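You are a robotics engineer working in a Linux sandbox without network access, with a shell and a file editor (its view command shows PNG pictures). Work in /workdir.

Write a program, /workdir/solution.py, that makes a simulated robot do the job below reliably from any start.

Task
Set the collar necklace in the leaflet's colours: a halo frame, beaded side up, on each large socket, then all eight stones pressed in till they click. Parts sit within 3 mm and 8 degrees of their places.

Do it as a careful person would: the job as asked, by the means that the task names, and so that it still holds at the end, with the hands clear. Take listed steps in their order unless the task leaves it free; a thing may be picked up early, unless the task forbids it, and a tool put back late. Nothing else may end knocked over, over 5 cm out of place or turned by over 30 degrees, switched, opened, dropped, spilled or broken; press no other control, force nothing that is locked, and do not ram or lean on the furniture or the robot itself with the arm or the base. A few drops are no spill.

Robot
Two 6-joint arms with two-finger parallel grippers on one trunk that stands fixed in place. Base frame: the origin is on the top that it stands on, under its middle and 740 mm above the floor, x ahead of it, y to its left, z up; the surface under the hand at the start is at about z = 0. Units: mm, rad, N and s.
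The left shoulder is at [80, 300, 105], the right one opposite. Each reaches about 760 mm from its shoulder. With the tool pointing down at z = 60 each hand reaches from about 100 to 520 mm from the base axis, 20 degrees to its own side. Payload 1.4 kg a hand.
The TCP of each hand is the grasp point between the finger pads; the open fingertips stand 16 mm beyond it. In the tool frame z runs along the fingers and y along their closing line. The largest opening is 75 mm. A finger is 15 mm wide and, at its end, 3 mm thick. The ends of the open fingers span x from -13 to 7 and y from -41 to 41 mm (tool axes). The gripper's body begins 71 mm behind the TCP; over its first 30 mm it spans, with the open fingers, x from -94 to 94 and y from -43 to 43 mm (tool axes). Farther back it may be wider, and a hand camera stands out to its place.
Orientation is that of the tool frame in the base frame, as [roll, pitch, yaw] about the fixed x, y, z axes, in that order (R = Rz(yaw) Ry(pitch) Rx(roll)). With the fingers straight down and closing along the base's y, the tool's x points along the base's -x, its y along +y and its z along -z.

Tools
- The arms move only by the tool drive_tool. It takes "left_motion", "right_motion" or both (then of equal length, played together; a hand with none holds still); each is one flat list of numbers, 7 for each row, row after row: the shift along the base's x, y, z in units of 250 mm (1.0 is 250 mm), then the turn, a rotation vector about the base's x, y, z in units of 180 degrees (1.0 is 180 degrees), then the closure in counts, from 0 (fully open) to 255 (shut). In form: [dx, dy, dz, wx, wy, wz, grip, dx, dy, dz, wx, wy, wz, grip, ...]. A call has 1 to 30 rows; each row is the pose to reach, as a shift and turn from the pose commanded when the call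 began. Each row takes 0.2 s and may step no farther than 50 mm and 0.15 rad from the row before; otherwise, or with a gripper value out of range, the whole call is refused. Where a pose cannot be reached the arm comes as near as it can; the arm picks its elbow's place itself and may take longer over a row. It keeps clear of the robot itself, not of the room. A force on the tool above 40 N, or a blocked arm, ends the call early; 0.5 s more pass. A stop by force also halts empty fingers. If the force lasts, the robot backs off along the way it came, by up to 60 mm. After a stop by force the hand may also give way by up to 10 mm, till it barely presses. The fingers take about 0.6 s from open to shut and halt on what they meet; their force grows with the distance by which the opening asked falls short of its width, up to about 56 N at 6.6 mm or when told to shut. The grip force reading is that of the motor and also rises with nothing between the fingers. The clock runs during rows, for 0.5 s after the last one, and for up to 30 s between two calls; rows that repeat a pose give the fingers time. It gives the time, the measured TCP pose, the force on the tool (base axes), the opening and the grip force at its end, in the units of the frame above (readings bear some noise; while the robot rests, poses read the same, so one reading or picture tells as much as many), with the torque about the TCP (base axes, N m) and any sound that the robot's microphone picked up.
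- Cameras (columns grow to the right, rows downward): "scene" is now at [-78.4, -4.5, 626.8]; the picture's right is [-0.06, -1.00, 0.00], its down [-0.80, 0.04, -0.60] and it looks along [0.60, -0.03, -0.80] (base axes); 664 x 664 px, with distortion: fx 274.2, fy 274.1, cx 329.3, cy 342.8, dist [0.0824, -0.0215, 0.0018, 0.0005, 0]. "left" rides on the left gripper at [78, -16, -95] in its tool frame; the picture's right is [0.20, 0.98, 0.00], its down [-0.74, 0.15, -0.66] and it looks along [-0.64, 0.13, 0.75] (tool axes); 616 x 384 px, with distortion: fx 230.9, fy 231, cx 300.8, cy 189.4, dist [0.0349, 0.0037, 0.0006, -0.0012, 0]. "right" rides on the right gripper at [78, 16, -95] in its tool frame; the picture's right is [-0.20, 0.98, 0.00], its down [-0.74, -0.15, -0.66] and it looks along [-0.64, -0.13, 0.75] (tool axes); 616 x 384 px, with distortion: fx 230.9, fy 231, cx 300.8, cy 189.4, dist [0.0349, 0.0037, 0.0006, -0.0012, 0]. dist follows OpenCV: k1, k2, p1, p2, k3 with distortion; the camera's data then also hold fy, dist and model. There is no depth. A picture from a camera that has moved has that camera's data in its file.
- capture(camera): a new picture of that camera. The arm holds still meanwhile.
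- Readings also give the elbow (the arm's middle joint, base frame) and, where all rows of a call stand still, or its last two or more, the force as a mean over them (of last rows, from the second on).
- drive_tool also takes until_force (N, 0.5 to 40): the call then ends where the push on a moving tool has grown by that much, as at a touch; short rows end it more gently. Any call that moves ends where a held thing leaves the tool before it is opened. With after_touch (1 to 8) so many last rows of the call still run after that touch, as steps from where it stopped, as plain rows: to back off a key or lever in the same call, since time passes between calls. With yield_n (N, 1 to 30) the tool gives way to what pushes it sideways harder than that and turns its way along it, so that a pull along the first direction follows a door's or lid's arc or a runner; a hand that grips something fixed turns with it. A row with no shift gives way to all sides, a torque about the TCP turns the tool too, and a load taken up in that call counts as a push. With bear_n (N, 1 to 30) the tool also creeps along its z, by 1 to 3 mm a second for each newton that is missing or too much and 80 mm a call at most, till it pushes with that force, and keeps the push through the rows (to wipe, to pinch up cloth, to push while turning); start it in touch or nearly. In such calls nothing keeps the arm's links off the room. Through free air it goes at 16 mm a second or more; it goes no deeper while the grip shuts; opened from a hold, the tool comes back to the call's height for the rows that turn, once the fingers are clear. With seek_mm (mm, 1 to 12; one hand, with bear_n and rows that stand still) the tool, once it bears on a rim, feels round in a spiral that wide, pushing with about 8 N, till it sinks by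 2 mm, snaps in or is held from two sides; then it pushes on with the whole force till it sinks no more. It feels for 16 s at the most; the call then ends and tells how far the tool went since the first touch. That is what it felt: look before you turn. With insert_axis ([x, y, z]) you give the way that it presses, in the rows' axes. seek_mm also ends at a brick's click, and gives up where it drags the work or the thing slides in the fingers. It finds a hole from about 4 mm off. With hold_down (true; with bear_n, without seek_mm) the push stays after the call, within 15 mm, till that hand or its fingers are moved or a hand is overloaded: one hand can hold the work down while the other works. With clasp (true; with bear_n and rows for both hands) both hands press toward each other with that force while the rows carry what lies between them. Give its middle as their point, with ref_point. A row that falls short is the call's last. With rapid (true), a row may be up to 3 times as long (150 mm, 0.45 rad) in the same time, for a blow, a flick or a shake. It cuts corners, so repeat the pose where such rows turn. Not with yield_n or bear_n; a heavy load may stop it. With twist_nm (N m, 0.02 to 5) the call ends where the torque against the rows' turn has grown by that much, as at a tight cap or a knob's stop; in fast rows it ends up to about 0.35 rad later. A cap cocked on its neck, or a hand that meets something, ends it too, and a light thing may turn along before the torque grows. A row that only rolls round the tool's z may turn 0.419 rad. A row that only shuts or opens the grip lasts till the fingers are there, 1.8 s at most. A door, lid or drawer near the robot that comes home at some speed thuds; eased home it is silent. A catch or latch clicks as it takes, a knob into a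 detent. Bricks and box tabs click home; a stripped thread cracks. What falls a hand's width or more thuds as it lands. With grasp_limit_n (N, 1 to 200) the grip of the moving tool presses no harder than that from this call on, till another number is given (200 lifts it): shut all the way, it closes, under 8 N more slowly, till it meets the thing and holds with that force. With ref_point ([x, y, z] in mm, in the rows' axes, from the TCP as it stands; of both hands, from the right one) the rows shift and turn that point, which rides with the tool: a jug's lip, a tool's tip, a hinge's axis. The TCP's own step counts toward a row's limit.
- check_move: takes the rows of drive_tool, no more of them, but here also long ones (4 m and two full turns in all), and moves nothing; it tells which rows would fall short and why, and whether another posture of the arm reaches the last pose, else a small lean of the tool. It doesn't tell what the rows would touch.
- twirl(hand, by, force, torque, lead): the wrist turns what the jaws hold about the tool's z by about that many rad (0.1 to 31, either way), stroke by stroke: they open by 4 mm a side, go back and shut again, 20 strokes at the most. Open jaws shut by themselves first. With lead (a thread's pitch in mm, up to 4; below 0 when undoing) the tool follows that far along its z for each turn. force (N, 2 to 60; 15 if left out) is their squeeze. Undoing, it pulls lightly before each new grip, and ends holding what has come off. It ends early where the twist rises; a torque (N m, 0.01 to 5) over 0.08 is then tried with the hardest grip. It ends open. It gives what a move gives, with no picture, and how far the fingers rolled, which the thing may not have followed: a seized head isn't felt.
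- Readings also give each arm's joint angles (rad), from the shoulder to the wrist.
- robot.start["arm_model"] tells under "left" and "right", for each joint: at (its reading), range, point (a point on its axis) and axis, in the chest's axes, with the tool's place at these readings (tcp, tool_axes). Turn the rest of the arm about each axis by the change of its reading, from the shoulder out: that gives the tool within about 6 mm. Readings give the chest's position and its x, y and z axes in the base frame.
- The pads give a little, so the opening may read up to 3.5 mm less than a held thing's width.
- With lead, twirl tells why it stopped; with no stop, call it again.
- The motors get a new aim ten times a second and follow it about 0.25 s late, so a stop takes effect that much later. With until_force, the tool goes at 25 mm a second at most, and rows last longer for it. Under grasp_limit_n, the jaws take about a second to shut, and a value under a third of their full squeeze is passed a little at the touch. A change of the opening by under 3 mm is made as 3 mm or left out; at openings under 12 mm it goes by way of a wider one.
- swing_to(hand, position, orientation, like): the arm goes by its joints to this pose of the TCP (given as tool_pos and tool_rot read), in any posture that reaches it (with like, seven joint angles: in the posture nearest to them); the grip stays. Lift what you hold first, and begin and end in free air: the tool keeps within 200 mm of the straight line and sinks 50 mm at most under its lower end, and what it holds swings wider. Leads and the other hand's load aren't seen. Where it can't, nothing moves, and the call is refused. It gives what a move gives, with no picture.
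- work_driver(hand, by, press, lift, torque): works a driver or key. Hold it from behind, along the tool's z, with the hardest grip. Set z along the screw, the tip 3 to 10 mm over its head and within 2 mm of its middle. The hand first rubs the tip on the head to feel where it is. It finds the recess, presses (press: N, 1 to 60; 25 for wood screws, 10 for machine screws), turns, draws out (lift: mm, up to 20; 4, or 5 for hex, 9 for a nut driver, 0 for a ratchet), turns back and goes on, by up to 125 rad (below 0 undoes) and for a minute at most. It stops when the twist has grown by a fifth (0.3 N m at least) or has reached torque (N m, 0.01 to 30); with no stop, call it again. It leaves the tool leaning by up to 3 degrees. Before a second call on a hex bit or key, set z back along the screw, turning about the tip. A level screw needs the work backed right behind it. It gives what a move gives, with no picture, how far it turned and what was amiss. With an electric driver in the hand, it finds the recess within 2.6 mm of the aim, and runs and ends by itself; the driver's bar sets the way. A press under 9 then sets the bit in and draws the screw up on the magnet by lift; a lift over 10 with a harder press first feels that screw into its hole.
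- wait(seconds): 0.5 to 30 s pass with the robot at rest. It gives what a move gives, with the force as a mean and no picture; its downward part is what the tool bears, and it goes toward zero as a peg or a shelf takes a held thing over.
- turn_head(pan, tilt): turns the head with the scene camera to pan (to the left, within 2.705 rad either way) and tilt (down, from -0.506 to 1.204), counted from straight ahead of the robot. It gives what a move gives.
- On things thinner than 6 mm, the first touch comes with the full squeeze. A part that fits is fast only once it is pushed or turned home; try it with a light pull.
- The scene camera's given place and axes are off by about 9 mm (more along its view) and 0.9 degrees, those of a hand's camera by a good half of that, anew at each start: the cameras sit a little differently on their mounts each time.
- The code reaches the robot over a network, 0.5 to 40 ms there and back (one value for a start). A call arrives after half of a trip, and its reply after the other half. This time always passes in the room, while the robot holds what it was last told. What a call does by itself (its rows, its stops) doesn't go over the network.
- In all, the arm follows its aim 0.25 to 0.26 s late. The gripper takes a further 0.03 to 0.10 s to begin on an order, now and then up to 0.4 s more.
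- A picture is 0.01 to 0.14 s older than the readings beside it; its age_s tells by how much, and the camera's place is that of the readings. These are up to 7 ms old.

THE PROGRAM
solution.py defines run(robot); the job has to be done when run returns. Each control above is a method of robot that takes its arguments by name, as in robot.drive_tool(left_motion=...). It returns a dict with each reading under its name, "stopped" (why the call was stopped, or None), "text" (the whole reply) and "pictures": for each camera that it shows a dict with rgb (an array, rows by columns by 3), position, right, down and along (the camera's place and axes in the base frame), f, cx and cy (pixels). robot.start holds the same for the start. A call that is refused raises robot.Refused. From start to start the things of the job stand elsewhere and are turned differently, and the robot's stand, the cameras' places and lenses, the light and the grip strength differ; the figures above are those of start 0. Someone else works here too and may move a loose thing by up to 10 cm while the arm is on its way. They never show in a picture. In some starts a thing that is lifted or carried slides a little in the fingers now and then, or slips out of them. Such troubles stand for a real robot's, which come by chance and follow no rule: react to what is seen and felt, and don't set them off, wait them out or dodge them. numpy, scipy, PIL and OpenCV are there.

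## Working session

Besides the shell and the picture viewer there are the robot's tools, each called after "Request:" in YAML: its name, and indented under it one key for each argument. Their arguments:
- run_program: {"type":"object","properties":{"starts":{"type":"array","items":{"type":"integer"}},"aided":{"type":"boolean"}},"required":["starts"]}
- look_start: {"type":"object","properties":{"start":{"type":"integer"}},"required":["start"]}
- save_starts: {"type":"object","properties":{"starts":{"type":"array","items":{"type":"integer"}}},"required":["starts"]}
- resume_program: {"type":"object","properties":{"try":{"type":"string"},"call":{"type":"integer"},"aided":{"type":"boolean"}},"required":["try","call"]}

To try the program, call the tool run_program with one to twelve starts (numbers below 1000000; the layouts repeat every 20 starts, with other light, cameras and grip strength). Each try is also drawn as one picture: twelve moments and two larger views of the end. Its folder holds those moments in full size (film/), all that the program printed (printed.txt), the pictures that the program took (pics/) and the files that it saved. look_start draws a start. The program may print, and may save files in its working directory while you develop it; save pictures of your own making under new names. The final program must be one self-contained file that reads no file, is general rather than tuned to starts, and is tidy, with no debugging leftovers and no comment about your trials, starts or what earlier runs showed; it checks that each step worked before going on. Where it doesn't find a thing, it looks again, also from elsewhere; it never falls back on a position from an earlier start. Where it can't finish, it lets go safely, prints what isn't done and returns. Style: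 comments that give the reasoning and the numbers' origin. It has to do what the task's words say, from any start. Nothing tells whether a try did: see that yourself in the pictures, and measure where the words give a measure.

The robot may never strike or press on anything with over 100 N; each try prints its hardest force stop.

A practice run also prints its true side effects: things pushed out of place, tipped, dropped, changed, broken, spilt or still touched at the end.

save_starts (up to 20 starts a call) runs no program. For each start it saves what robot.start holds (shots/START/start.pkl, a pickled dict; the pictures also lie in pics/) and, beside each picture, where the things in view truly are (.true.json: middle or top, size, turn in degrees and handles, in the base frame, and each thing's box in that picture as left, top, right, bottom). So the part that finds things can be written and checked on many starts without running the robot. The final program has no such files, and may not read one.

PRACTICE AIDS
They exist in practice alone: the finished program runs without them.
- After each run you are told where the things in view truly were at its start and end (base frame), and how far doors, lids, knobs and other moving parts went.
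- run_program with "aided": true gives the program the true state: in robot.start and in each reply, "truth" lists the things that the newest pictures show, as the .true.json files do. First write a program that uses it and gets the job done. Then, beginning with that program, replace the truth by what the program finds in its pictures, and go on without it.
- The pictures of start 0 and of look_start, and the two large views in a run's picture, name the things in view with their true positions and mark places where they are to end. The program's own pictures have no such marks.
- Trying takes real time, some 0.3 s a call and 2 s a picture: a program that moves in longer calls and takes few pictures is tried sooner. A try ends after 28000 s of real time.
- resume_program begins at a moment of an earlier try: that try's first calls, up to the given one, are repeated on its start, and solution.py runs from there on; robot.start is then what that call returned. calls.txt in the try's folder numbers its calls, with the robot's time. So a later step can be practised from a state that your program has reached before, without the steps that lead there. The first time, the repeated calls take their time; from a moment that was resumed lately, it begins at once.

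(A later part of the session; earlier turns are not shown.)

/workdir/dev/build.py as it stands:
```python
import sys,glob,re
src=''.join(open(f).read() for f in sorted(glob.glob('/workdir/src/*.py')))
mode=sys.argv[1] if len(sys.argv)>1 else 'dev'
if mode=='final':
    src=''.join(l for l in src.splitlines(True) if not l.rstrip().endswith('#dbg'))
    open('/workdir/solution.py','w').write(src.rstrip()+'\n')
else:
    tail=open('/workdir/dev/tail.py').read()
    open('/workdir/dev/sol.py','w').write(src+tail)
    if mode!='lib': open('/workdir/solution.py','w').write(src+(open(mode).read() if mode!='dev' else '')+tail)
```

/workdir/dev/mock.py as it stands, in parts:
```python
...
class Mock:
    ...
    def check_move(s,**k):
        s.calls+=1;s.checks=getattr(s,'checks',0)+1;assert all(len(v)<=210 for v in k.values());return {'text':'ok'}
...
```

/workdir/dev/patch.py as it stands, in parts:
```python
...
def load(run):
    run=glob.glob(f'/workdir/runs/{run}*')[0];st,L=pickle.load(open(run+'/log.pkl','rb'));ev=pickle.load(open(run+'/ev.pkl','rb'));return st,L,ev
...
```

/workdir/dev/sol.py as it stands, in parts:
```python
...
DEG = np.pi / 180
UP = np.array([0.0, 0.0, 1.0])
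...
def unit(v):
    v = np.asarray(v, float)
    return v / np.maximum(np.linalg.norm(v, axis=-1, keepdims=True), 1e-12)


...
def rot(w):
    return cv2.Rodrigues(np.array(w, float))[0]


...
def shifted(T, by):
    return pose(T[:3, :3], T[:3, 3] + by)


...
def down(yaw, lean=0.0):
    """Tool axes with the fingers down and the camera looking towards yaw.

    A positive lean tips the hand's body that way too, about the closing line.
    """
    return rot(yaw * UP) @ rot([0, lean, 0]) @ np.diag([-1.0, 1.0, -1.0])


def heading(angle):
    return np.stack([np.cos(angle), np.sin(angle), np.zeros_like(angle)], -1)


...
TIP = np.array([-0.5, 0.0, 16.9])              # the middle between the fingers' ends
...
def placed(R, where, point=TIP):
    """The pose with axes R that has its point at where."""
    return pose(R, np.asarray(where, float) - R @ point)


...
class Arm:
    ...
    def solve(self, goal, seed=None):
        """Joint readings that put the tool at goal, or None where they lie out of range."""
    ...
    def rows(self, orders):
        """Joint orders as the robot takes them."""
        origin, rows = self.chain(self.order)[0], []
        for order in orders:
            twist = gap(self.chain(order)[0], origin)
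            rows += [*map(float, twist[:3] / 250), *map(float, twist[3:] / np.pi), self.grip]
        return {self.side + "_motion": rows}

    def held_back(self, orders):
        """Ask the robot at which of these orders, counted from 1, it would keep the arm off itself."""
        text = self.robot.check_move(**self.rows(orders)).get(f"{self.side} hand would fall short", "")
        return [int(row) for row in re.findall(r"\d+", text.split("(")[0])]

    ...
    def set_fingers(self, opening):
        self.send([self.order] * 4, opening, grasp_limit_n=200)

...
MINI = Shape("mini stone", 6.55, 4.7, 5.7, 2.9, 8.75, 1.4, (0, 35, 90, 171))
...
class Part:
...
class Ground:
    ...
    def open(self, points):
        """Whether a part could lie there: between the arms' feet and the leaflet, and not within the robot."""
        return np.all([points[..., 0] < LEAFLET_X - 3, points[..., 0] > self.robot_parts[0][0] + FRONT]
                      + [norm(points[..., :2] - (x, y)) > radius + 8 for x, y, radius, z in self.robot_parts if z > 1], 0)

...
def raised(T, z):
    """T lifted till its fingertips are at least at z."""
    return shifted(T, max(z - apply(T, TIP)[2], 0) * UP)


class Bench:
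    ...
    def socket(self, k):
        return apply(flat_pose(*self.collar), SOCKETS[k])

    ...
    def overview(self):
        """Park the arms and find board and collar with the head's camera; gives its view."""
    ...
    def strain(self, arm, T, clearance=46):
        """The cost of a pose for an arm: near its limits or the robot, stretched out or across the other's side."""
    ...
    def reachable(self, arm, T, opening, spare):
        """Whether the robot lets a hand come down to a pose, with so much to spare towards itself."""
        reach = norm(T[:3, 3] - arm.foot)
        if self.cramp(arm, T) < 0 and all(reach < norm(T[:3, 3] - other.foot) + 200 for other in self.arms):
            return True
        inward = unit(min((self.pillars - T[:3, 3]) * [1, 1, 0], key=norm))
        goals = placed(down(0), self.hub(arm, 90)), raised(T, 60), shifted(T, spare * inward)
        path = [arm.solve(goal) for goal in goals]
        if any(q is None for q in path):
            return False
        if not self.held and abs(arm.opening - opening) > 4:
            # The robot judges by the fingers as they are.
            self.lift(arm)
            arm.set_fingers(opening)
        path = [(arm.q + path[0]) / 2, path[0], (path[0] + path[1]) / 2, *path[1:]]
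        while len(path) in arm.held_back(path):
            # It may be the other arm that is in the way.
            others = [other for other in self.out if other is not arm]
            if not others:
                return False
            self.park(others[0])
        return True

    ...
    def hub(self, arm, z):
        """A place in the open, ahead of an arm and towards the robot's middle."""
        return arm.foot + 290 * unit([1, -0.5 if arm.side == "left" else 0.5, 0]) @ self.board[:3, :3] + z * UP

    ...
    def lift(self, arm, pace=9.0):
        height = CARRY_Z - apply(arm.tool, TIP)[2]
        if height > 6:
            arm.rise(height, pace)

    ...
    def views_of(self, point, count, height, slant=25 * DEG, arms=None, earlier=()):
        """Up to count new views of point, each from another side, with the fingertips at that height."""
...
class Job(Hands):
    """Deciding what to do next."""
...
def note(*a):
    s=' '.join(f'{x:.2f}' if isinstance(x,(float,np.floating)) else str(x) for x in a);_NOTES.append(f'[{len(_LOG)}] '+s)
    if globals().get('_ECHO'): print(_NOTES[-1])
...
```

```bash
cd /workdir && cat dev/exp15.py && cat dev/exp16.py && cat dev/ed.py && ls runs/043* && tail -n 30 runs/043*/notes.txt | cut -c1-200
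```

```text
def run(robot):
    job=Job(robot);job.overview();arm=job.arms[1]
    job.views_of(job.socket(2),3,55,arms=[arm]);job.views_of(np.array([-120,-60,10.]),2,45,arms=[arm])
    part=Part(MINI,'red',np.array([-153.8,-104.3,8.0]),np.array([-.57,0,.82]))
    def tr(): return [(t['centre'],t.get('tilt')) for t in robot.truth if 'red' in t['name']]
    for n in range(4):
        p=job.inspect(part)
        if p is None:
            p=job.inspect(replace(part,centre=part.centre+[0,15,0]))
            if p is None: break
        part=p;job.loose=[part]
        note('at',part.centre,tilt_of(part.axis)/DEG,tr())
        c,g=job.plan_grip(part,lambda *a:0);note('grip',c)
        if c<9: break
        way=unit(np.array([-.08,1,0]))
        R=rot(-13*DEG*heading(0))@down(0,10*DEG);pt=TIP+[-2,0,0]
        top=part.middle*[1,1,0]+part.top*UP-1.5*way
        job.travel(arm,placed(R,top+10*UP,pt),0)
        job.steer(arm,pt,lambda:top+2*UP,(1.2,1.2,1.2))
        arm.lower(pt,5.5);job.look(arm);note('on',apply(arm.tool,pt)-top,tr())
        arm.move(placed(R,top+30*way-3*UP,pt),pace=3);job.look(arm);note('end',apply(arm.tool,pt)-top,tr())
        job.lift(arm,6);job.look(arm);note('up',tr())
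        part=replace(part,centre=np.r_[np.array(tr()[0][0][:2])-[267,-102],8])
def run(robot):
    job=Job(robot);job.overview()
    job.views_of(job.socket(2),3,55,arms=[job.arms[0]]);job.views_of(job.socket(2),3,55,arms=[job.arms[1]]);job.colours=[[],[]]
    job.loose=[Part(MINI,'red',np.array([-153.8,-104.3,8.0]),np.array([-.57,0,.82])),Part(LARGE,'pink',np.array([-136,1,17.]),UP),Part(LARGE,'teal',np.array([-70,-28,19.]),UP),Part(MINI,'white',np.array([-50,19,17.]),UP)]
    def ts(near=None):
        if not [p for p in job.loose if p.colour=='red']:
            c=[t for t in robot.truth if 'red' in t['name']][0]['centre'];job.loose.append(Part(MINI,'red',np.array([c[0]-267.5,c[1]+102.5,8.]),UP))
    job.take_stock=ts;job.unfound=-1;job.in_the_way=lambda p:False;job.socket_under=lambda p:None
    def nt():
        r=[p for p in job.loose if p.colour=='red' or p.colour is None]
        if r and r[0].centre[0]<-135 and job.tries['red']<TRIES: job.unfound=-1;return r[0],None
        return None,None
    job.next_task=nt;job.wanted=lambda:[]
    h=job.handle
    def handle(p,k):
        try: h(p,k)
        finally: note('truth',[(t['centre'],t.get('tilt')) for t in robot.truth if 'red' in t['name']])
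    job.handle=handle
    job.persist(job.step,3);job.persist(job.retire,3)
def sub(f,a,b,n=1):
    f={'B':'10_base','M':'20_model','A':'30_arm','L':'40_locate','P':'45_parts','F':'47_leaflet','G':'50_ground','N':'60_bench','S':'70_stock','H':'80_hands','J':'90_job'}[f];f=f'/workdir/src/{f}.py'
    s=open(f).read();assert s.count(a)>=1,(f,a);assert n==0 or s.count(a)==n,(f,a,s.count(a));open(f,'w').write(s.replace(a,b))
def between(f,a,b,new):
    g={'B':'10_base','M':'20_model','A':'30_arm','L':'40_locate','P':'45_parts','F':'47_leaflet','G':'50_ground','N':'60_bench','S':'70_stock','H':'80_hands','J':'90_job'}[f];g=f'/workdir/src/{g}.py'
    s=open(g).read();i=s.index(a);k=s.index(b,i) if b else len(s);open(g,'w').write(s[:i]+new+s[k:])
B,M,A,L,P,F,G,N,S,H,J='BMALPFGNSHJ'
runs/043_start337:
calls.txt
ev.pkl
film
film.png
log.pkl
notes.txt
pics
printed.txt
solution.py

runs/043_start357:
calls.txt
ev.pkl
film
film.png
log.pkl
notes.txt
pics
printed.txt
solution.py
==> runs/043_start337/notes.txt <==
[61] inspect red mini stone [-153.8 -104.3    8. ] -> ('red mini stone', array([-153.75, -104.14,    8.65]), 39, 0.46)
[61] == handle red mini stone [-153.75 -104.14    8.65] 39.22 -> None
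[61] grip red mini stone inf None
[64] travel left [ -8.48 435.13 125.  ] depth -2.69 1
[290] rake? inf inf
[290] truth [([114.0, -207.0, 5.0], 35)]
[290] !!  no hand can get at the red mini stone
[296] travel right [-140.58 -100.87   38.  ] depth -3.56 2
[302] travel right [ -12.   -234.86  125.  ] depth -3.52 2
[313] travel right [-140.58 -100.87   38.  ] depth -3.58 2
[318] travel right [ -12.   -234.86  125.  ] depth -3.68 2
[322] travel left [-152.27  -39.     38.  ] depth -2.67 1
[325] inspect red mini stone [-153.75 -104.14    8.65] -> ('red mini stone', array([-153.7 , -103.91,    8.23]), 39, 0.48)
[325] == handle red mini stone [-153.7  -103.91    8.23] 38.79 -> None
[325] grip red mini stone inf None
[329] travel left [ -8.48 435.13 125.  ] depth -2.71 1
[554] rake? inf inf
[554] truth [([114.0, -207.0, 5.0], 35)]
[554] !!  no hand can get at the red mini stone
[561] travel right [-140.54 -100.65   38.  ] depth -3.62 2
[565] travel right [-141.75  -97.73   38.  ] depth -1.50 0
[571] travel right [ -12.   -234.86  125.  ] depth -1.72 2
[575] travel left [-152.23  -38.78   38.  ] depth -2.50 1
[578] inspect red mini stone [-153.7  -103.91    8.23] -> ('red mini stone', array([-154.09, -103.75,    8.3 ]), 24, 0.49)
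[578] == handle red mini stone [-154.09 -103.75    8.3 ] 24.09 -> None
[581] travel left [ -8.48 435.13 125.  ] depth -2.73 1
[588] grip red mini stone inf None
[947] rake? inf inf
[947] truth [([114.0, -207.0, 5.0], 35)]
[947] !!  no hand can get at the red mini stone

==> runs/043_start357/notes.txt <==
[60] == handle red mini stone [-154.   -104.73    8.09] 40.27 -> None
[60] grip red mini stone inf None
[64] travel left [-27.98 440.82 125.  ] depth -0.41 1
[375] rake? inf inf
[375] truth [([114.0, -207.0, 5.0], 35)]
[375] !!  no hand can get at the red mini stone
[383] travel right [-140.89 -102.12   38.  ] depth -3.46 2
[389] travel right [ -23.78 -229.16  125.  ] depth -3.03 2
[396] travel right [-140.89 -102.12   38.  ] depth -3.43 2
[401] travel right [ -23.78 -229.16  125.  ] depth -3.06 2
[407] travel left [-152.58  -40.26   38.  ] depth -2.23 2
[410] inspect red mini stone [-154.   -104.73    8.09] -> ('red mini stone', array([-153.97, -104.78,    8.4 ]), 40, 0.5)
[410] == handle red mini stone [-153.97 -104.78    8.4 ] 40.20 -> None
[410] grip red mini stone inf None
[414] travel left [-27.98 440.82 125.  ] depth -0.38 1
[724] rake? inf inf
[724] truth [([114.0, -207.0, 5.0], 35)]
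[724] !!  no hand can get at the red mini stone
[729] travel right [-140.87 -102.21   38.  ] depth -3.42 2
[735] travel right [ -23.78 -229.16  125.  ] depth -3.08 2
[742] travel right [-140.87 -102.21   38.  ] depth -3.42 2
[748] travel right [ -23.78 -229.16  125.  ] depth -3.09 2
[753] travel left [-152.56  -40.34   38.  ] depth -2.12 2
[756] inspect red mini stone [-153.97 -104.78    8.4 ] -> ('red mini stone', array([-153.97, -104.74,    8.21]), 41, 0.51)
[756] == handle red mini stone [-153.97 -104.74    8.21] 40.69 -> None
[756] grip red mini stone inf None
[760] travel left [-27.98 440.82 125.  ] depth -0.38 1
[1070] rake? inf inf
[1070] truth [([114.0, -207.0, 5.0], 35)]
[1070] !!  no hand can get at the red mini stone
```

```bash
cd /workdir && cat > dev/exp17.py <<'EOF'
def run(robot):
    job=Job(robot);job.overview();arm=job.arms[1]
    job.views_of(job.socket(2),3,55,arms=[arm]);job.views_of(np.array([-120,-60,10.]),2,45,arms=[arm])
    part=Part(MINI,'red',np.array([-153.8,-104.3,8.3]),np.array([-.57,0,.82]))
    job.loose=[part]
    job.lift(arm);arm.set_fingers(0)
    way=unit(np.array([-.08,1,0]))
    def chk(path):
        r=robot.check_move(**arm.rows(path))
        return str(r.get('right hand would fall short','ok'))[:60]
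    for yaw,lean,roll,behind,z in [(0,10,-13,1.5,14),(0,10,-13,4,9),(0,10,-13,7,7),(0,10,-26,7,7),(0,20,-26,7,7),(0,20,-13,7,7),(10,10,-13,7,7),(-10,10,-13,7,7),(0,0,-13,7,7),(0,10,-35,7,7)]:
        R=rot(roll*DEG*heading(yaw*DEG))@down(yaw*DEG,lean*DEG);pt=TIP+[-2,0,0]
        T=placed(R,part.middle*[1,1,0]+z*UP-behind*way,pt)
        goals=placed(down(0),job.hub(arm,90)),raised(T,60),T
        p=[arm.solve(g) for g in goals]
        if any(q is None for q in p): note(yaw,lean,roll,'noik');continue
        base=[(arm.q+p[0])/2,p[0],(p[0]+p[1])/2,p[1]]
        note(yaw,lean,roll,behind,z,'A',chk(base+[p[2]]),'| B',chk(base+[p[2]]*4),'| C',chk(base+list(np.linspace(p[1],p[2],9)[1:])+[p[2]]*2),'| strain',job.strain(arm,T))
        S=shifted(T,30*way);q=arm.solve(S);q2=arm.solve(raised(S,60))
        if q is not None and q2 is not None:
            note('     from the side',chk([(arm.q+p[0])/2,p[0],(p[0]+q2)/2,q2,q]+list(np.linspace(q,p[2],9)[1:])+[p[2]]*2))
EOF
python3 dev/build.py dev/exp17.py
```

```text
(no output)
```

Request:
run_program:
  starts: [337,357]
  aided: true

```text
start 337: the program ran to its end; ended at 36 s after 75 calls; force stops 0; side effects: none; picture: runs/044_start337/film.png
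truly, at the start (base frame, mm): gold halo frame middle [287.0, 33.0, 17.0], turned -90.0 degrees; black halo frame middle [287.0, 89.0, 17.0], turned -90.0 degrees; gold halo frame middle [287.0, -293.0, 17.0], turned -90.0 degrees; black halo frame middle [287.0, -237.0, 17.0], turned -90.0 degrees; gold halo frame middle [231.0, 89.0, 17.0], turned -90.0 degrees; teal snap stone middle [337.0, -302.0, 15.0], turned 149.0 degrees; pink snap stone middle [269.0, -22.0, 15.0], turned 65.0 degrees; purple snap stone middle [410.0, -64.0, 19.0], turned 59.0 degrees; pink snap stone middle [131.0, -101.0, 15.0], turned -96.0 degrees; teal snap stone middle [197.0, -130.0, 17.0], turned 40.0 degrees; white mini snap middle [217.0, -83.0, 15.0], turned 120.0 degrees; red mini snap middle [114.0, -207.0, 5.0], turned 65.0 degrees; white mini snap middle [291.0, -149.0, 14.0], turned 31.0 degrees; necklace leaflet middle [537.0, -102.0, 133.0], turned -90.0 degrees; necklace project board middle [267.0, -102.0, 9.0], turned -90.0 degrees; collar necklace middle [263.0, -102.0, 11.0], turned -90.0 degrees
truly, at the end (base frame, mm): gold halo frame middle [287.0, 33.0, 17.0], turned -90.0 degrees; black halo frame middle [287.0, 89.0, 17.0], turned -90.0 degrees; gold halo frame middle [287.0, -293.0, 17.0], turned -90.0 degrees; black halo frame middle [287.0, -237.0, 17.0], turned -90.0 degrees; gold halo frame middle [231.0, 89.0, 17.0], turned -90.0 degrees; teal snap stone middle [337.0, -302.0, 15.0], turned 149.0 degrees; pink snap stone middle [269.0, -22.0, 15.0], turned 65.0 degrees; pink snap stone middle [131.0, -101.0, 15.0], turned -96.0 degrees; teal snap stone middle [197.0, -130.0, 17.0], turned 40.0 degrees; white mini snap middle [217.0, -83.0, 15.0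], turned 120.0 degrees; red mini snap middle [114.0, -207.0, 5.0], turned 65.0 degrees; collar necklace middle [263.0, -102.0, 11.0], turned -90.0 degrees; necklace project board middle [267.0, -102.0, 9.0], turned -90.0 degrees; necklace leaflet middle [537.0, -102.0, 133.0], turned -90.0 degrees
calls 75 real s 23 cpu 3

start 357: the program ran to its end; ended at 39 s after 69 calls; force stops 0; side effects: none; picture: runs/044_start357/film.png
truly, at the start (base frame, mm): gold halo frame middle [287.0, 33.0, 17.0], turned -90.0 degrees; black halo frame middle [287.0, 89.0, 17.0], turned -90.0 degrees; gold halo frame middle [287.0, -293.0, 17.0], turned -90.0 degrees; black halo frame middle [287.0, -237.0, 17.0], turned -90.0 degrees; gold halo frame middle [231.0, 89.0, 17.0], turned -90.0 degrees; teal snap stone middle [337.0, -302.0, 15.0], turned 149.0 degrees; pink snap stone middle [269.0, -22.0, 15.0], turned 65.0 degrees; purple snap stone middle [410.0, -64.0, 19.0], turned 59.0 degrees; pink snap stone middle [131.0, -101.0, 15.0], turned -96.0 degrees; teal snap stone middle [197.0, -130.0, 17.0], turned 40.0 degrees; white mini snap middle [217.0, -83.0, 15.0], turned 120.0 degrees; red mini snap middle [114.0, -207.0, 5.0], turned 65.0 degrees; white mini snap middle [291.0, -149.0, 14.0], turned 31.0 degrees; necklace leaflet middle [537.0, -102.0, 133.0], turned -90.0 degrees; necklace project board middle [267.0, -102.0, 9.0], turned -90.0 degrees; collar necklace middle [263.0, -102.0, 11.0], turned -90.0 degrees
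truly, at the end (base frame, mm): gold halo frame middle [287.0, 33.0, 17.0], turned -90.0 degrees; black halo frame middle [287.0, 89.0, 17.0], turned -90.0 degrees; gold halo frame middle [287.0, -293.0, 17.0], turned -90.0 degrees; black halo frame middle [287.0, -237.0, 17.0], turned -90.0 degrees; gold halo frame middle [231.0, 89.0, 17.0], turned -90.0 degrees; teal snap stone middle [337.0, -302.0, 15.0], turned 149.0 degrees; pink snap stone middle [269.0, -22.0, 15.0], turned 65.0 degrees; pink snap stone middle [131.0, -101.0, 15.0], turned -96.0 degrees; teal snap stone middle [197.0, -130.0, 17.0], turned 40.0 degrees; white mini snap middle [217.0, -83.0, 15.0], turned 120.0 degrees; red mini snap middle [114.0, -207.0, 5.0], turned 65.0 degrees; collar necklace middle [263.0, -102.0, 11.0], turned -90.0 degrees; necklace project board middle [267.0, -102.0, 9.0], turned -90.0 degrees; necklace leaflet middle [537.0, -102.0, 133.0], turned -90.0 degrees
calls 69 real s 25 cpu 3
```

```bash
cd /workdir && tail -n 21 runs/044_start337/notes.txt | cut -c1-260; echo; tail -n 21 runs/044_start357/notes.txt | cut -c1-260
```

```text
[32] travel right [-106.79  -52.38   45.  ] depth -7.21 0
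[38] 0 10 -13 1.50 14 A ok | B ok | C ok | strain 2.08
[39]      from the side ok
[42] 0 10 -13 4 9 A ok | B ok | C ok | strain 2.25
[43]      from the side ok
[46] 0 10 -13 7 7 A ok | B ok | C ok | strain 2.42
[47]      from the side ok
[50] 0 10 -26 7 7 A row 5 (row 5: the arm would meet the robot's body; short by  | B row 5, 6, 7, 8 (row 5: the arm would meet the robot's body;  | C ok | strain 1.20
[51]      from the side ok
[54] 0 20 -26 7 7 A ok | B ok | C ok | strain 1.06
[55]      from the side ok
[58] 0 20 -13 7 7 A ok | B ok | C ok | strain 1.73
[59]      from the side ok
[62] 10 10 -13 7 7 A row 5 (row 5: the arm would meet the robot's body; short by  | B row 5, 6, 7, 8 (row 5: the arm would meet the robot's body;  | C ok | strain 2.31
[63]      from the side ok
[66] -10 10 -13 7 7 A ok | B ok | C ok | strain 2.48
[67]      from the side ok
[70] 0 0 -13 7 7 A row 5 (row 5: the arm would meet the robot's body; short by  | B row 5, 6, 7, 8 (row 5: the arm would meet the robot's body;  | C row 12, 13, 14 (row 12: the arm would meet the robot's body; | strain 3.01
[71]      from the side row 13, 14, 15 (row 13: the arm would meet the robot's body;
[74] 0 10 -35 7 7 A row 5 (row 5: the arm would meet the robot's body; short by  | B row 5, 6, 7, 8 (row 5: the arm would meet the robot's body;  | C row 5, 6, 7, 8, 9, 10 (row 5: the arm would meet the robot's | strain 1.05
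[75]      from the side ok

[26] travel right [-106.79  -52.38   45.  ] depth -7.24 0
[32] 0 10 -13 1.50 14 A ok | B ok | C ok | strain 2.02
[33]      from the side ok
[36] 0 10 -13 4 9 A ok | B ok | C ok | strain 2.19
[37]      from the side ok
[40] 0 10 -13 7 7 A ok | B ok | C ok | strain 2.36
[41]      from the side ok
[44] 0 10 -26 7 7 A row 5 (row 5: the arm would meet the robot's body; short by  | B row 5, 6, 7, 8 (row 5: the arm would meet the robot's body;  | C row 5 (row 5: the arm would meet the robot's body; short by  | strain 1.15
[45]      from the side ok
[48] 0 20 -26 7 7 A ok | B ok | C ok | strain 1.00
[49]      from the side ok
[52] 0 20 -13 7 7 A ok | B ok | C ok | strain 1.62
[53]      from the side ok
[56] 10 10 -13 7 7 A row 5 (row 5: the arm would meet the robot's body; short by  | B row 5, 6, 7 (row 5: the arm would meet the robot's body; sho | C ok | strain 2.23
[57]      from the side ok
[60] -10 10 -13 7 7 A ok | B ok | C ok | strain 2.43
[61]      from the side ok
[64] 0 0 -13 7 7 A row 5 (row 5: the arm would meet the robot's body; short by  | B row 5, 6, 7 (row 5: the arm would meet the robot's body; sho | C row 14 (row 14: the arm would meet the robot's body; short b | strain 2.98
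[65]      from the side row 13, 14, 15 (row 13: the arm would meet the robot's body;
[68] 0 10 -35 7 7 A row 5 (row 5: the arm would meet the robot's body; short by  | B row 5, 6, 7, 8 (row 5: the arm would meet the robot's body;  | C row 5, 6, 7, 8 (row 5: the arm would meet the robot's body;  | strain 0.99
[69]      from the side ok
```

```bash
cd /workdir && sed -n 1,80p dev/world.py | cut -c1-200; cat dev/why.py | head -40
```

```text
# logic test: kinematic mock + perception oracle.  usage: world.py layouts...
import sys;sys.path.insert(0,'/workdir/dev')
from mock import *
import sv,io,contextlib
class World(Mock):
    def __init__(s,l):
        super().__init__(l);s.parts=[];s.held=None;s.seat={};s.hits=[]
        T=true_parts(l)+[('white mini',np.array(p,float),0) for k,p in ((17,(24,-47,14)),(18,(84,48,14)),(13,(49,-7,14)),(0,(40,30,14)),(14,(100,150,14))) if k==l]
        rng=np.random.default_rng(l+int(sys.argv[0]=='x'))
        for n,c,t in T:
            if not any(w in n for w in('frame','snap','mini')): continue
            sh=sv.shape_of(n);ax=rot(heading(rng.uniform(0,6.3))*t*DEG)@UP
            s.parts.append(Part(sh,n.split()[0],c+ax*(.4 if sh is FRAME else 2.3 if sh is LARGE else 2.8),ax,.6))
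    def contact(s,a,q):
        if s.held and s.held[0] is a:
            for _ in range(3):
                T,_,J=a.true(q);p=s.held[1].moved(T);low=p.hull[:,2].min();d=norm((s.job.socket(slice(0,8))-p.foot)[:,:2])
                floor=s.G.support(p.centre)-(1.5 if tilt_of(p.axis)>.15 else .5)
                if d.min()<2 and p.shape is not FRAME:
                    floor=SOCKET_Z-2.6
                    if low<floor-12: s.heard='snap'
                if low<floor: q=q.copy();q[1]+=(floor-low)/J[2,1]
        return q
    def grip(s,a,w):
        if s.held and s.held[0] is a:
            r=s.held[1].shape.radius
            if w<2*r: return 2*r-2
            p=s.held[1].moved(a.tool);s.held=None;t=tilt_of(p.axis)/DEG
            if p.shape is not FRAME:
                t=p.shape.rests[0 if t<12 else 1 if t<68 else 2 if t<98 else 3];p.axis=unit(p.axis*[1,1,0]+1e-9)*np.sin(t*DEG)+np.cos(t*DEG)*UP
                p.centre=p.centre+(s.G.support(p.centre)-p.hull[:,2].min())*UP
                if t>120: p.axis=rot(np.random.uniform(0,6.3)*UP)@p.axis
            s.parts.append(p)
        elif w<1:
            for p in s.parts:
                if norm(p.middle-apply(a.tool,TIP))<5: s.parts.remove(p);h=p.moved(np.linalg.inv(a.tool));h.axis=unit(h.axis*[1,0,1]);s.held=a,h;return 2*p.shape.radius-2
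        return w
    def drive_tool(s,**k):
        r=super().drive_tool(**k)
        return r
def go(l,patch=None):
    m=World(l);install(m);fb=sol.__dict__.setdefault('_fb',sol.find_board);found=fb(m.start['pictures']['scene']);sol.find_board=lambda p:found
    def loc(arm,view,collar,doubt): view.placed=True;arm.spread=arm.spread*0+np.eye(len(DOUBT))*1e-9;return collar
    sol.locate=loc
    def rec(frame):
        def f(views,point,ground):
            if not best_views(views,point): return None
            for p in m.parts:
                if (p.shape is FRAME)==frame and norm(p.middle[:2]-point[:2])<8: return replace(p,colour=p.colour if p.axis[2]>-.3 else None)
        return f
    sol.recognise_frame,sol.recognise_stone=rec(True),rec(False)
    sol.hints=lambda v,g,lo,hi:[[(1,p.middle) for p in m.parts if (p.shape is FRAME)==f and (p.centre[:2]>lo).all() and (p.centre[:2]<hi).all()] for f in(True,False)]
    sol.fit_part=lambda part,*a,**k:replace(part,score=.6)
    sol.Patch=type('P',(),dict(__init__=lambda s,*a:None,shifts=lambda s,d:None));sol.Arm.press=lambda s,*a:setattr(s,'clicks',s.clicks+1)
    sol.read_leaflet=lambda v:[{c:0.} for c in 'gold black gold black gold teal pink purple pink teal white red white'.split()]
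    sol._NOTES.clear();sol._EV.clear();j=m.job=sol.Job(m);m.G=Ground(found[2],[]);t=time.time();out=io.StringIO()
    if patch: patch(m,j)
    with contextlib.redirect_stdout(out): j.persist(j.step,SETBACKS);j.persist(j.retire,5);j.report()
    N=sol._NOTES;open(f'/tmp/notes{l}.txt','w').write('\n'.join(N))
    g=[n.split() for n in N if '] grip' in n];d=[n for n in N if '] down' in n]
    print(l,'calls',m.calls,'checks',getattr(m,'checks',0),'cpu %.0f'%(time.time()-t),len(j.frames),len(j.stones),'restages',len(d),'grip costs',' '.join(x[[i for i,w in enumerate(x) if w in('frame','
if __name__=='__main__':
    for l in sys.argv[1:]:
        try: go(int(l))
        except Exception:
            import traceback;print(l,traceback.format_exc()[-700:]);open(f'/tmp/notes{l}.txt','w').write('\n'.join(sol._NOTES))
# why.py layout x y [side]: the cheapest rakes and grips, with the keep-out left aside
import sys;sys.path.insert(0,'/workdir/dev')
from world import *
l=int(sys.argv[1]);m=World(l);install(m);found=sol.find_board(m.start['pictures']['scene']);j=sol.Job(m);j.board,_,j.collar=found
for a in j.arms: a.forget(j.board)
j.loose=list(m.parts);p=min(m.parts,key=lambda p:norm(p.centre[:2]-[float(x) for x in sys.argv[2:4]]))
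print(p,p.centre,tilt_of(p.axis)/DEG,'base',apply(j.board,p.centre),[round(norm((a.foot-p.centre)[:2])) for a in j.arms])
def ypr(T):
    R=T[:3,:3];roll=np.arcsin(R[2,1]);yaw=np.arctan2(-R[0,1],R[1,1]);return np.round([yaw/DEG,np.arcsin(R[2,0]/np.cos(roll))/DEG,roll/DEG])
def all_(options,extra):
    out=[]
    for c,o in options:
        if c>14 or sys.argv[4:] and o[0].side!=sys.argv[4] or np.isinf(j.strain(*o[:2])): continue
        e=extra(*o)
        if np.isfinite(e): out.append((c+e,c,o))
    out.sort(key=lambda x:x[0]);print(len(options),len(out))
    for t,c,o in out[:14]: print('%.1f base %.1f strain %.1f cramp %.0f'%(t,c,j.strain(*o[:2]),j.cramp(*o[:2])),o[0].side,ypr(o[1]),apply(o[1],TIP)-p.middle,o[3:] ,(o[0].solve(o[1])/DEG).round())
    return np.inf,None
if __name__=='__main__':
    j.cheapest=all_;j.plan_grip(p,lambda *a:0);j.plan_rake(p)
```

```bash
cd /workdir && python3 dev/build.py lib && sed -i 's/def all_(options,extra):/def all_(options,extra,spare=0):/; s/out\[:14\]/out[:30]/' dev/why.py && time python3 dev/why.py 17 -153 -104 right 2>&1 | cut -c1-170 | tail -n 40
```

```text
red mini stone [-153.99 -103.74    7.29] 35.0 base [ 119.83 -215.65    7.29] [519, 103]
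1728 0
32256 164
13.5 base 10.6 strain 2.1 cramp 44 right [ 20.  10. -13.] [-2.45 -7.66  3.69] (array([-0.34,  0.94,  0.  ]),) [ 51. -10. 141.  64.  96.  32.]
13.5 base 11.2 strain 1.3 cramp 33 right [ 20.  10. -26.] [-2.52 -7.48  4.27] (array([-0.34,  0.94,  0.  ]),) [ 60.  -0. 137.  68. 103.  44.]
13.7 base 11.3 strain 1.3 cramp 33 right [ 25.  10. -26.] [-1.86 -7.67  4.27] (array([-0.42,  0.91,  0.  ]),) [ 62.  -1. 137.  68. 104.  42.]
13.8 base 11.4 strain 1.3 cramp 33 right [ 30.  10. -26.] [-1.18 -7.8   4.27] (array([-0.5 ,  0.87,  0.  ]),) [ 65.  -1. 137.  67. 105.  39.]
13.9 base 12.2 strain 1.2 cramp 34 right [ 20.  20. -13.] [-5.03 -8.15  6.52] (array([-0.34,  0.94,  0.  ]),) [ 46.  -0. 137.  67.  93.  28.]
13.9 base 11.9 strain 1.3 cramp 33 right [ 10.  20. -13.] [-3.56 -6.89  5.52] (array([-0.17,  0.98,  0.  ]),) [ 41.  -0. 137.  67.  91.  32.]
14.0 base 11.5 strain 1.5 cramp 39 right [ 35.  10. -26.] [-0.49 -7.88  4.27] (array([-0.57,  0.82,  0.  ]),) [ 67.  -2. 138.  67. 106.  37.]
14.2 base 12.3 strain 1.4 cramp 40 right [ 25.  20. -13.] [-4.31 -8.56  6.52] (array([-0.42,  0.91,  0.  ]),) [ 49.  -0. 136.  67.  94.  26.]
14.2 base 10.7 strain 2.3 cramp 46 right [ 20.   0. -26.] [-2.46 -7.87  2.45] (array([-0.34,  0.94,  0.  ]),) [ 67.  -7. 141.  66. 108.  49.]
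14.2 base 11.5 strain 2.1 cramp 51 right [10. 26.  0.] [ -5.42 -10.65   5.77] (array([-0.17,  0.98,  0.  ]),) [ 29.   0. 139.  66.  82.  16.]
14.3 base 12.1 strain 1.3 cramp 33 right [ 10.  10. -26.] [-3.78 -6.93  4.27] (array([-0.17,  0.98,  0.  ]),) [ 55.   0. 136.  69. 101.  49.]
14.3 base 10.6 strain 2.6 cramp 51 right [ 20.   0. -26.] [ -4.25 -11.71   0.95] (array([-0.34,  0.94,  0.  ]),) [ 67.  -8. 142.  66. 108.  49.]
14.3 base 10.8 strain 2.4 cramp 47 right [ 25.  -0. -26.] [-1.76 -8.05  2.45] (array([-0.42,  0.91,  0.  ]),) [ 69.  -8. 141.  66. 109.  47.]
14.4 base 11.2 strain 2.4 cramp 57 right [10. 20.  0.] [ -5.74 -10.71   4.42] (array([-0.17,  0.98,  0.  ]),) [ 30.  -7. 141.  64.  83.  19.]
14.4 base 10.7 strain 2.6 cramp 51 right [ 25.  -0. -26.] [ -3.21 -12.04   0.95] (array([-0.42,  0.91,  0.  ]),) [ 69.  -9. 142.  65. 109.  47.]
14.4 base 10.1 strain 3.2 cramp 65 right [ 20.   0. -13.] [-2.46 -7.87  1.81] (array([-0.34,  0.94,  0.  ]),) [ 57. -20. 146.  62. 100.  37.]
14.4 base 12.2 strain 1.3 cramp 33 right [ 15.  10. -26.] [-3.16 -7.23  4.27] (array([-0.26,  0.97,  0.  ]),) [ 57.   0. 136.  69. 102.  47.]
14.4 base 11.5 strain 2.2 cramp 46 right [ 15.  10. -13.] [-3.11 -7.41  3.69] (array([-0.26,  0.97,  0.  ]),) [ 48. -10. 141.  64.  95.  35.]
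14.4 base 10.9 strain 2.4 cramp 48 right [ 30.   0. -26.] [-1.06 -8.17  2.45] (array([-0.5 ,  0.87,  0.  ]),) [ 72.  -9. 142.  65. 109.  44.]
14.5 base 11.6 strain 2.2 cramp 53 right [15. 26.  0.] [ -4.47 -11.09   5.77] (array([-0.26,  0.97,  0.  ]),) [ 32.   1. 138.  66.  83.  14.]
14.5 base 11.4 strain 2.3 cramp 47 right [ 10.  10. -13.] [-3.75 -7.11  3.69] (array([-0.17,  0.98,  0.  ]),) [ 46. -10. 141.  65.  95.  37.]
14.6 base 11.7 strain 2.2 cramp 46 right [ 20.  10. -13.] [-5.27 -8.56  4.2 ] (array([-0.34,  0.94,  0.  ]),) [ 51. -10. 141.  64.  96.  32.]
14.6 base 12.4 strain 1.7 cramp 45 right [ 30.  20. -13.] [-3.54 -8.9   6.52] (array([-0.5 ,  0.87,  0.  ]),) [ 51.  -0. 136.  67.  95.  24.]
14.6 base 10.8 strain 2.7 cramp 52 right [ 30.   0. -26.] [ -2.15 -12.27   0.95] (array([-0.5 ,  0.87,  0.  ]),) [ 71. -10. 143.  65. 109.  44.]
14.7 base 11.8 strain 2.2 cramp 51 right [ 25.  10. -13.] [-4.5  -8.98  4.2 ] (array([-0.42,  0.91,  0.  ]),) [ 53. -11. 141.  64.  97.  30.]
14.7 base 11.8 strain 2.3 cramp 54 right [20. 26.  0.] [-4.52 -8.61  7.27] (array([-0.34,  0.94,  0.  ]),) [ 35.   2. 137.  67.  84.  13.]
14.7 base 12.3 strain 1.5 cramp 35 right [ 20.  10. -26.] [-5.37 -8.28  4.74] (array([-0.34,  0.94,  0.  ]),) [ 60.  -1. 137.  68. 103.  45.]
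14.7 base 11.0 strain 2.5 cramp 50 right [ 35.  -0. -26.] [-0.34 -8.23  2.45] (array([-0.57,  0.82,  0.  ]),) [ 74. -10. 143.  64. 110.  41.]
14.8 base 12.4 strain 1.5 cramp 36 right [ 25.  10. -26.] [-4.63 -8.71  4.74] (array([-0.42,  0.91,  0.  ]),) [ 63.  -1. 137.  68. 104.  42.]
14.8 base 12.5 strain 1.5 cramp 36 right [ 30.  10. -26.] [-3.85 -9.08  4.74] (array([-0.5 ,  0.87,  0.  ]),) [ 65.  -2. 138.  67. 105.  40.]
real	0m44.773s
user	0m44.909s
sys	0m0.056s
```

```bash
cd /workdir && python3 - <<'EOF'
import sys;sys.path.insert(0,'/workdir/dev');from ed import *
sub(N,"""        path = [(arm.q + path[0]) / 2, path[0], (path[0] + path[1]) / 2, *path[1:]]
        while len(path) in arm.held_back(path):
""","""        # Near itself the robot cuts a long row short where short ones get through.
        path = [(arm.q + path[0]) / 2, path[0], (path[0] + path[1]) / 2, *np.linspace(*path[1:], 9)]
        while max(arm.held_back(path), default=0) > len(path) - 6:
""")
EOF
python3 dev/build.py dev/exp16.py
```

```text
(no output)
```

Request:
run_program:
  starts: [337,357,317]
  aided: true

```text
start 337: the program ran to its end; ended at 272 s after 951 calls; force stops 0; side effects: none; picture: runs/045_start337/film.png
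truly, at the start (base frame, mm): gold halo frame middle [287.0, 33.0, 17.0], turned -90.0 degrees; black halo frame middle [287.0, 89.0, 17.0], turned -90.0 degrees; gold halo frame middle [287.0, -293.0, 17.0], turned -90.0 degrees; black halo frame middle [287.0, -237.0, 17.0], turned -90.0 degrees; gold halo frame middle [231.0, 89.0, 17.0], turned -90.0 degrees; teal snap stone middle [337.0, -302.0, 15.0], turned 149.0 degrees; pink snap stone middle [269.0, -22.0, 15.0], turned 65.0 degrees; purple snap stone middle [410.0, -64.0, 19.0], turned 59.0 degrees; pink snap stone middle [131.0, -101.0, 15.0], turned -96.0 degrees; teal snap stone middle [197.0, -130.0, 17.0], turned 40.0 degrees; white mini snap middle [217.0, -83.0, 15.0], turned 120.0 degrees; red mini snap middle [114.0, -207.0, 5.0], turned 65.0 degrees; white mini snap middle [291.0, -149.0, 14.0], turned 31.0 degrees; necklace leaflet middle [537.0, -102.0, 133.0], turned -90.0 degrees; necklace project board middle [267.0, -102.0, 9.0], turned -90.0 degrees; collar necklace middle [263.0, -102.0, 11.0], turned -90.0 degrees
truly, at the end (base frame, mm): gold halo frame middle [287.0, 33.0, 17.0], turned -90.0 degrees; black halo frame middle [287.0, 89.0, 17.0], turned -90.0 degrees; gold halo frame middle [287.0, -293.0, 17.0], turned -90.0 degrees; black halo frame middle [287.0, -237.0, 17.0], turned -90.0 degrees; gold halo frame middle [231.0, 89.0, 17.0], turned -90.0 degrees; teal snap stone middle [337.0, -302.0, 15.0], turned 149.0 degrees; pink snap stone middle [269.0, -22.0, 15.0], turned 65.0 degrees; purple snap stone middle [410.0, -64.0, 19.0], turned 59.0 degrees; pink snap stone middle [131.0, -101.0, 15.0], turned -96.0 degrees; teal snap stone middle [197.0, -130.0,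 17.0], turned 40.0 degrees; white mini snap middle [217.0, -83.0, 15.0], turned 120.0 degrees; red mini snap middle [114.0, -207.0, 5.0], turned 65.0 degrees; white mini snap middle [291.0, -149.0, 14.0], turned 31.0 degrees; collar necklace middle [263.0, -102.0, 11.0], turned -90.0 degrees; necklace project board middle [267.0, -102.0, 9.0], turned -90.0 degrees; necklace leaflet middle [537.0, -102.0, 133.0], turned -90.0 degrees
Setback: no hand can get at the red mini stone.
Setback: no hand can get at the red mini stone.
Setback: no hand can get at the red mini stone.
calls 951 real s 282 cpu 76

start 357: the program ran to its end; ended at 283 s after 1030 calls; force stops 0; side effects: none; picture: runs/045_start357/film.png
truly, at the start (base frame, mm): gold halo frame middle [287.0, 33.0, 17.0], turned -90.0 degrees; black halo frame middle [287.0, 89.0, 17.0], turned -90.0 degrees; gold halo frame middle [287.0, -293.0, 17.0], turned -90.0 degrees; black halo frame middle [287.0, -237.0, 17.0], turned -90.0 degrees; gold halo frame middle [231.0, 89.0, 17.0], turned -90.0 degrees; teal snap stone middle [337.0, -302.0, 15.0], turned 149.0 degrees; pink snap stone middle [269.0, -22.0, 15.0], turned 65.0 degrees; purple snap stone middle [410.0, -64.0, 19.0], turned 59.0 degrees; pink snap stone middle [131.0, -101.0, 15.0], turned -96.0 degrees; teal snap stone middle [197.0, -130.0, 17.0], turned 40.0 degrees; white mini snap middle [217.0, -83.0, 15.0], turned 120.0 degrees; red mini snap middle [114.0, -207.0, 5.0], turned 65.0 degrees; white mini snap middle [291.0, -149.0, 14.0], turned 31.0 degrees; necklace leaflet middle [537.0, -102.0, 133.0], turned -90.0 degrees; necklace project board middle [267.0, -102.0, 9.0], turned -90.0 degrees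; collar necklace middle [263.0, -102.0, 11.0], turned -90.0 degrees
truly, at the end (base frame, mm): gold halo frame middle [287.0, 33.0, 17.0], turned -90.0 degrees; black halo frame middle [287.0, 89.0, 17.0], turned -90.0 degrees; gold halo frame middle [287.0, -293.0, 17.0], turned -90.0 degrees; black halo frame middle [287.0, -237.0, 17.0], turned -90.0 degrees; gold halo frame middle [231.0, 89.0, 17.0], turned -90.0 degrees; teal snap stone middle [337.0, -302.0, 15.0], turned 149.0 degrees; pink snap stone middle [318.0, 21.0, 14.0], turned 159.0 degrees; purple snap stone middle [410.0, -64.0, 19.0], turned 59.0 degrees; pink snap stone middle [131.0, -101.0, 15.0], turned -96.0 degrees; teal snap stone middle [197.0, -130.0, 17.0], turned 40.0 degrees; white mini snap middle [217.0, -83.0, 15.0], turned 120.0 degrees; red mini snap middle [114.0, -207.0, 5.0], turned 65.0 degrees; white mini snap middle [291.0, -149.0, 14.0], turned 31.0 degrees; collar necklace middle [263.0, -102.0, 11.0], turned -90.0 degrees; necklace project board middle [267.0, -102.0, 9.0], turned -90.0 degrees; necklace leaflet middle [537.0, -102.0, 133.0], turned -90.0 degrees
Setback: no hand can get at the red mini stone.
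Setback: no hand can get at the red mini stone.
Setback: no hand can get at the red mini stone.
calls 1030 real s 285 cpu 66

start 317: the program ran to its end; ended at 249 s after 987 calls; force stops 0; side effects: none; picture: runs/045_start317/film.png
truly, at the start (base frame, mm): gold halo frame middle [287.0, 33.0, 17.0], turned -90.0 degrees; black halo frame middle [287.0, 89.0, 17.0], turned -90.0 degrees; gold halo frame middle [287.0, -293.0, 17.0], turned -90.0 degrees; black halo frame middle [287.0, -237.0, 17.0], turned -90.0 degrees; gold halo frame middle [231.0, 89.0, 17.0], turned -90.0 degrees; teal snap stone middle [337.0, -302.0, 15.0], turned 149.0 degrees; pink snap stone middle [269.0, -22.0, 15.0], turned 65.0 degrees; purple snap stone middle [410.0, -64.0, 19.0], turned 59.0 degrees; pink snap stone middle [131.0, -101.0, 15.0], turned -96.0 degrees; teal snap stone middle [197.0, -130.0, 17.0], turned 40.0 degrees; white mini snap middle [217.0, -83.0, 15.0], turned 120.0 degrees; red mini snap middle [114.0, -207.0, 5.0], turned 65.0 degrees; necklace leaflet middle [537.0, -102.0, 133.0], turned -90.0 degrees; necklace project board middle [267.0, -102.0, 9.0], turned -90.0 degrees; collar necklace middle [263.0, -102.0, 11.0], turned -90.0 degrees
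truly, at the end (base frame, mm): gold halo frame middle [287.0, 33.0, 17.0], turned -90.0 degrees; black halo frame middle [287.0, 89.0, 17.0], turned -90.0 degrees; gold halo frame middle [287.0, -293.0, 17.0], turned -90.0 degrees; black halo frame middle [287.0, -237.0, 17.0], turned -90.0 degrees; gold halo frame middle [231.0, 89.0, 17.0], turned -90.0 degrees; teal snap stone middle [337.0, -302.0, 15.0], turned 149.0 degrees; pink snap stone middle [269.0, -22.0, 15.0], turned 65.0 degrees; purple snap stone middle [410.0, -64.0, 19.0], turned 59.0 degrees; pink snap stone middle [131.0, -101.0, 15.0], turned -96.0 degrees; teal snap stone middle [197.0, -130.0, 17.0], turned 40.0 degrees; white mini snap middle [217.0, -83.0, 15.0], turned 120.0 degrees; red mini snap middle [114.0, -207.0, 5.0], turned 65.0 degrees; white mini snap middle [291.0, -149.0, 14.0], turned 31.0 degrees; collar necklace middle [263.0, -102.0, 11.0], turned -90.0 degrees; necklace project board middle [267.0, -102.0, 9.0], turned -90.0 degrees; necklace leaflet middle [537.0, -102.0, 133.0], turned -90.0 degrees
Setback: no hand can get at the red mini stone.
Setback: no hand can get at the red mini stone.
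Setback: no hand can get at the red mini stone.
calls 987 real s 256 cpu 54
```

```bash
cd /workdir && python3 - <<'EOF'
import pickle,re,numpy as np,collections
for r in ('045_start337','044_start337'):
    st,L=pickle.load(open(f'runs/{r}/log.pkl','rb'))
    C=collections.Counter()
    n=0
    for i,(name,k,c) in enumerate(L):
        if name=='check_move' and i>36 and i<300:
            side=[x for x in k if 'motion' in x][0]
            t=[f'{a}: {v}' for a,v in c.items() if 'short' in a]
            if side.startswith('right') and n<14:
                n+=1;print(i,side,len(k[side])//7,k[side][6],str(t)[:230])
    print([ (i,name,c.get('right_grip_width'),c.get('right_tool_pos')) for i,(name,k,c) in enumerate(L) if name=='drive_tool' and 30<i<120][-4:])
EOF
```

```text
41 right_motion 14 187 []
42 right_motion 24 187 []
45 right_motion 12 187 []
46 right_motion 12 187 []
47 right_motion 14 187 []
48 right_motion 24 187 []
52 right_motion 14 187 []
53 right_motion 24 187 []
62 right_motion 12 255 ['right hand would fall short: row 4, 5, 6, 7, 8, 9, 10, 11, 12 (row 4: the arm would meet the other arm; short by 67.0 mm and 3.508 rad; no clear posture reaches the last pose from here)']
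66 right_motion 12 255 ['right hand would fall short: row 4, 5, 6, 7, 8, 9, 10, 11, 12 (row 4: joint 6 at its end (1 is at the shoulder); short by 44.0 mm and 2.286 rad; no clear posture reaches the last pose from here)']
69 right_motion 12 255 ["right hand would fall short: row 4, 5, 6, 7, 8, 9, 10, 11, 12 (row 4: the arm would meet the robot's body; short by 16.0 mm and 0.035 rad; no clear posture reaches the last pose from here)"]
70 right_motion 12 255 ["right hand would fall short: row 4, 5, 6, 7, 8, 9, 10, 11, 12 (row 4: the arm would meet the robot's body; short by 9.0 mm and 0.035 rad; no clear posture reaches the last pose from here)"]
71 right_motion 12 255 ["right hand would fall short: row 4, 5, 6, 7, 8, 9, 10, 11, 12 (row 4: the arm would meet the robot's body; short by 11.0 mm and 0.052 rad; no clear posture reaches the last pose from here)"]
72 right_motion 12 255 ["right hand would fall short: row 4, 5, 6, 7, 8, 9, 10, 11, 12 (row 4: the arm would meet the robot's body; short by 14.0 mm and 0.07 rad; no clear posture reaches the last pose from here)"]
[(61, 'drive_tool', 0.0, [251.6, -333.6, 141.4]), (64, 'drive_tool', 0.0, [251.4, -333.5, 141.1]), (65, 'drive_tool', 0.0, [251.2, -333.8, 140.9]), (67, 'drive_tool', 0.0, [251.3, -333.8, 140.8])]
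37 right_motion 14 255 []
38 right_motion 15 255 []
39 right_motion 5 255 []
40 right_motion 8 255 []
41 right_motion 14 255 []
42 right_motion 15 255 []
43 right_motion 5 255 []
44 right_motion 8 255 []
45 right_motion 14 255 []
46 right_motion 15 255 []
47 right_motion 5 255 ["right hand would fall short: row 5 (row 5: the arm would meet the robot's body; short by 45.0 mm and 0.0 rad; another posture of the arm reaches the last pose)"]
48 right_motion 8 255 ["right hand would fall short: row 5, 6, 7, 8 (row 5: the arm would meet the robot's body; short by 45.0 mm and 0.0 rad; another posture of the arm reaches the last pose)"]
49 right_motion 14 255 []
50 right_motion 15 255 []
[(32, 'drive_tool', 19.6, [153.2, -147.4, 65.1]), (34, 'drive_tool', 0.0, [153.0, -147.4, 65.0])]
```

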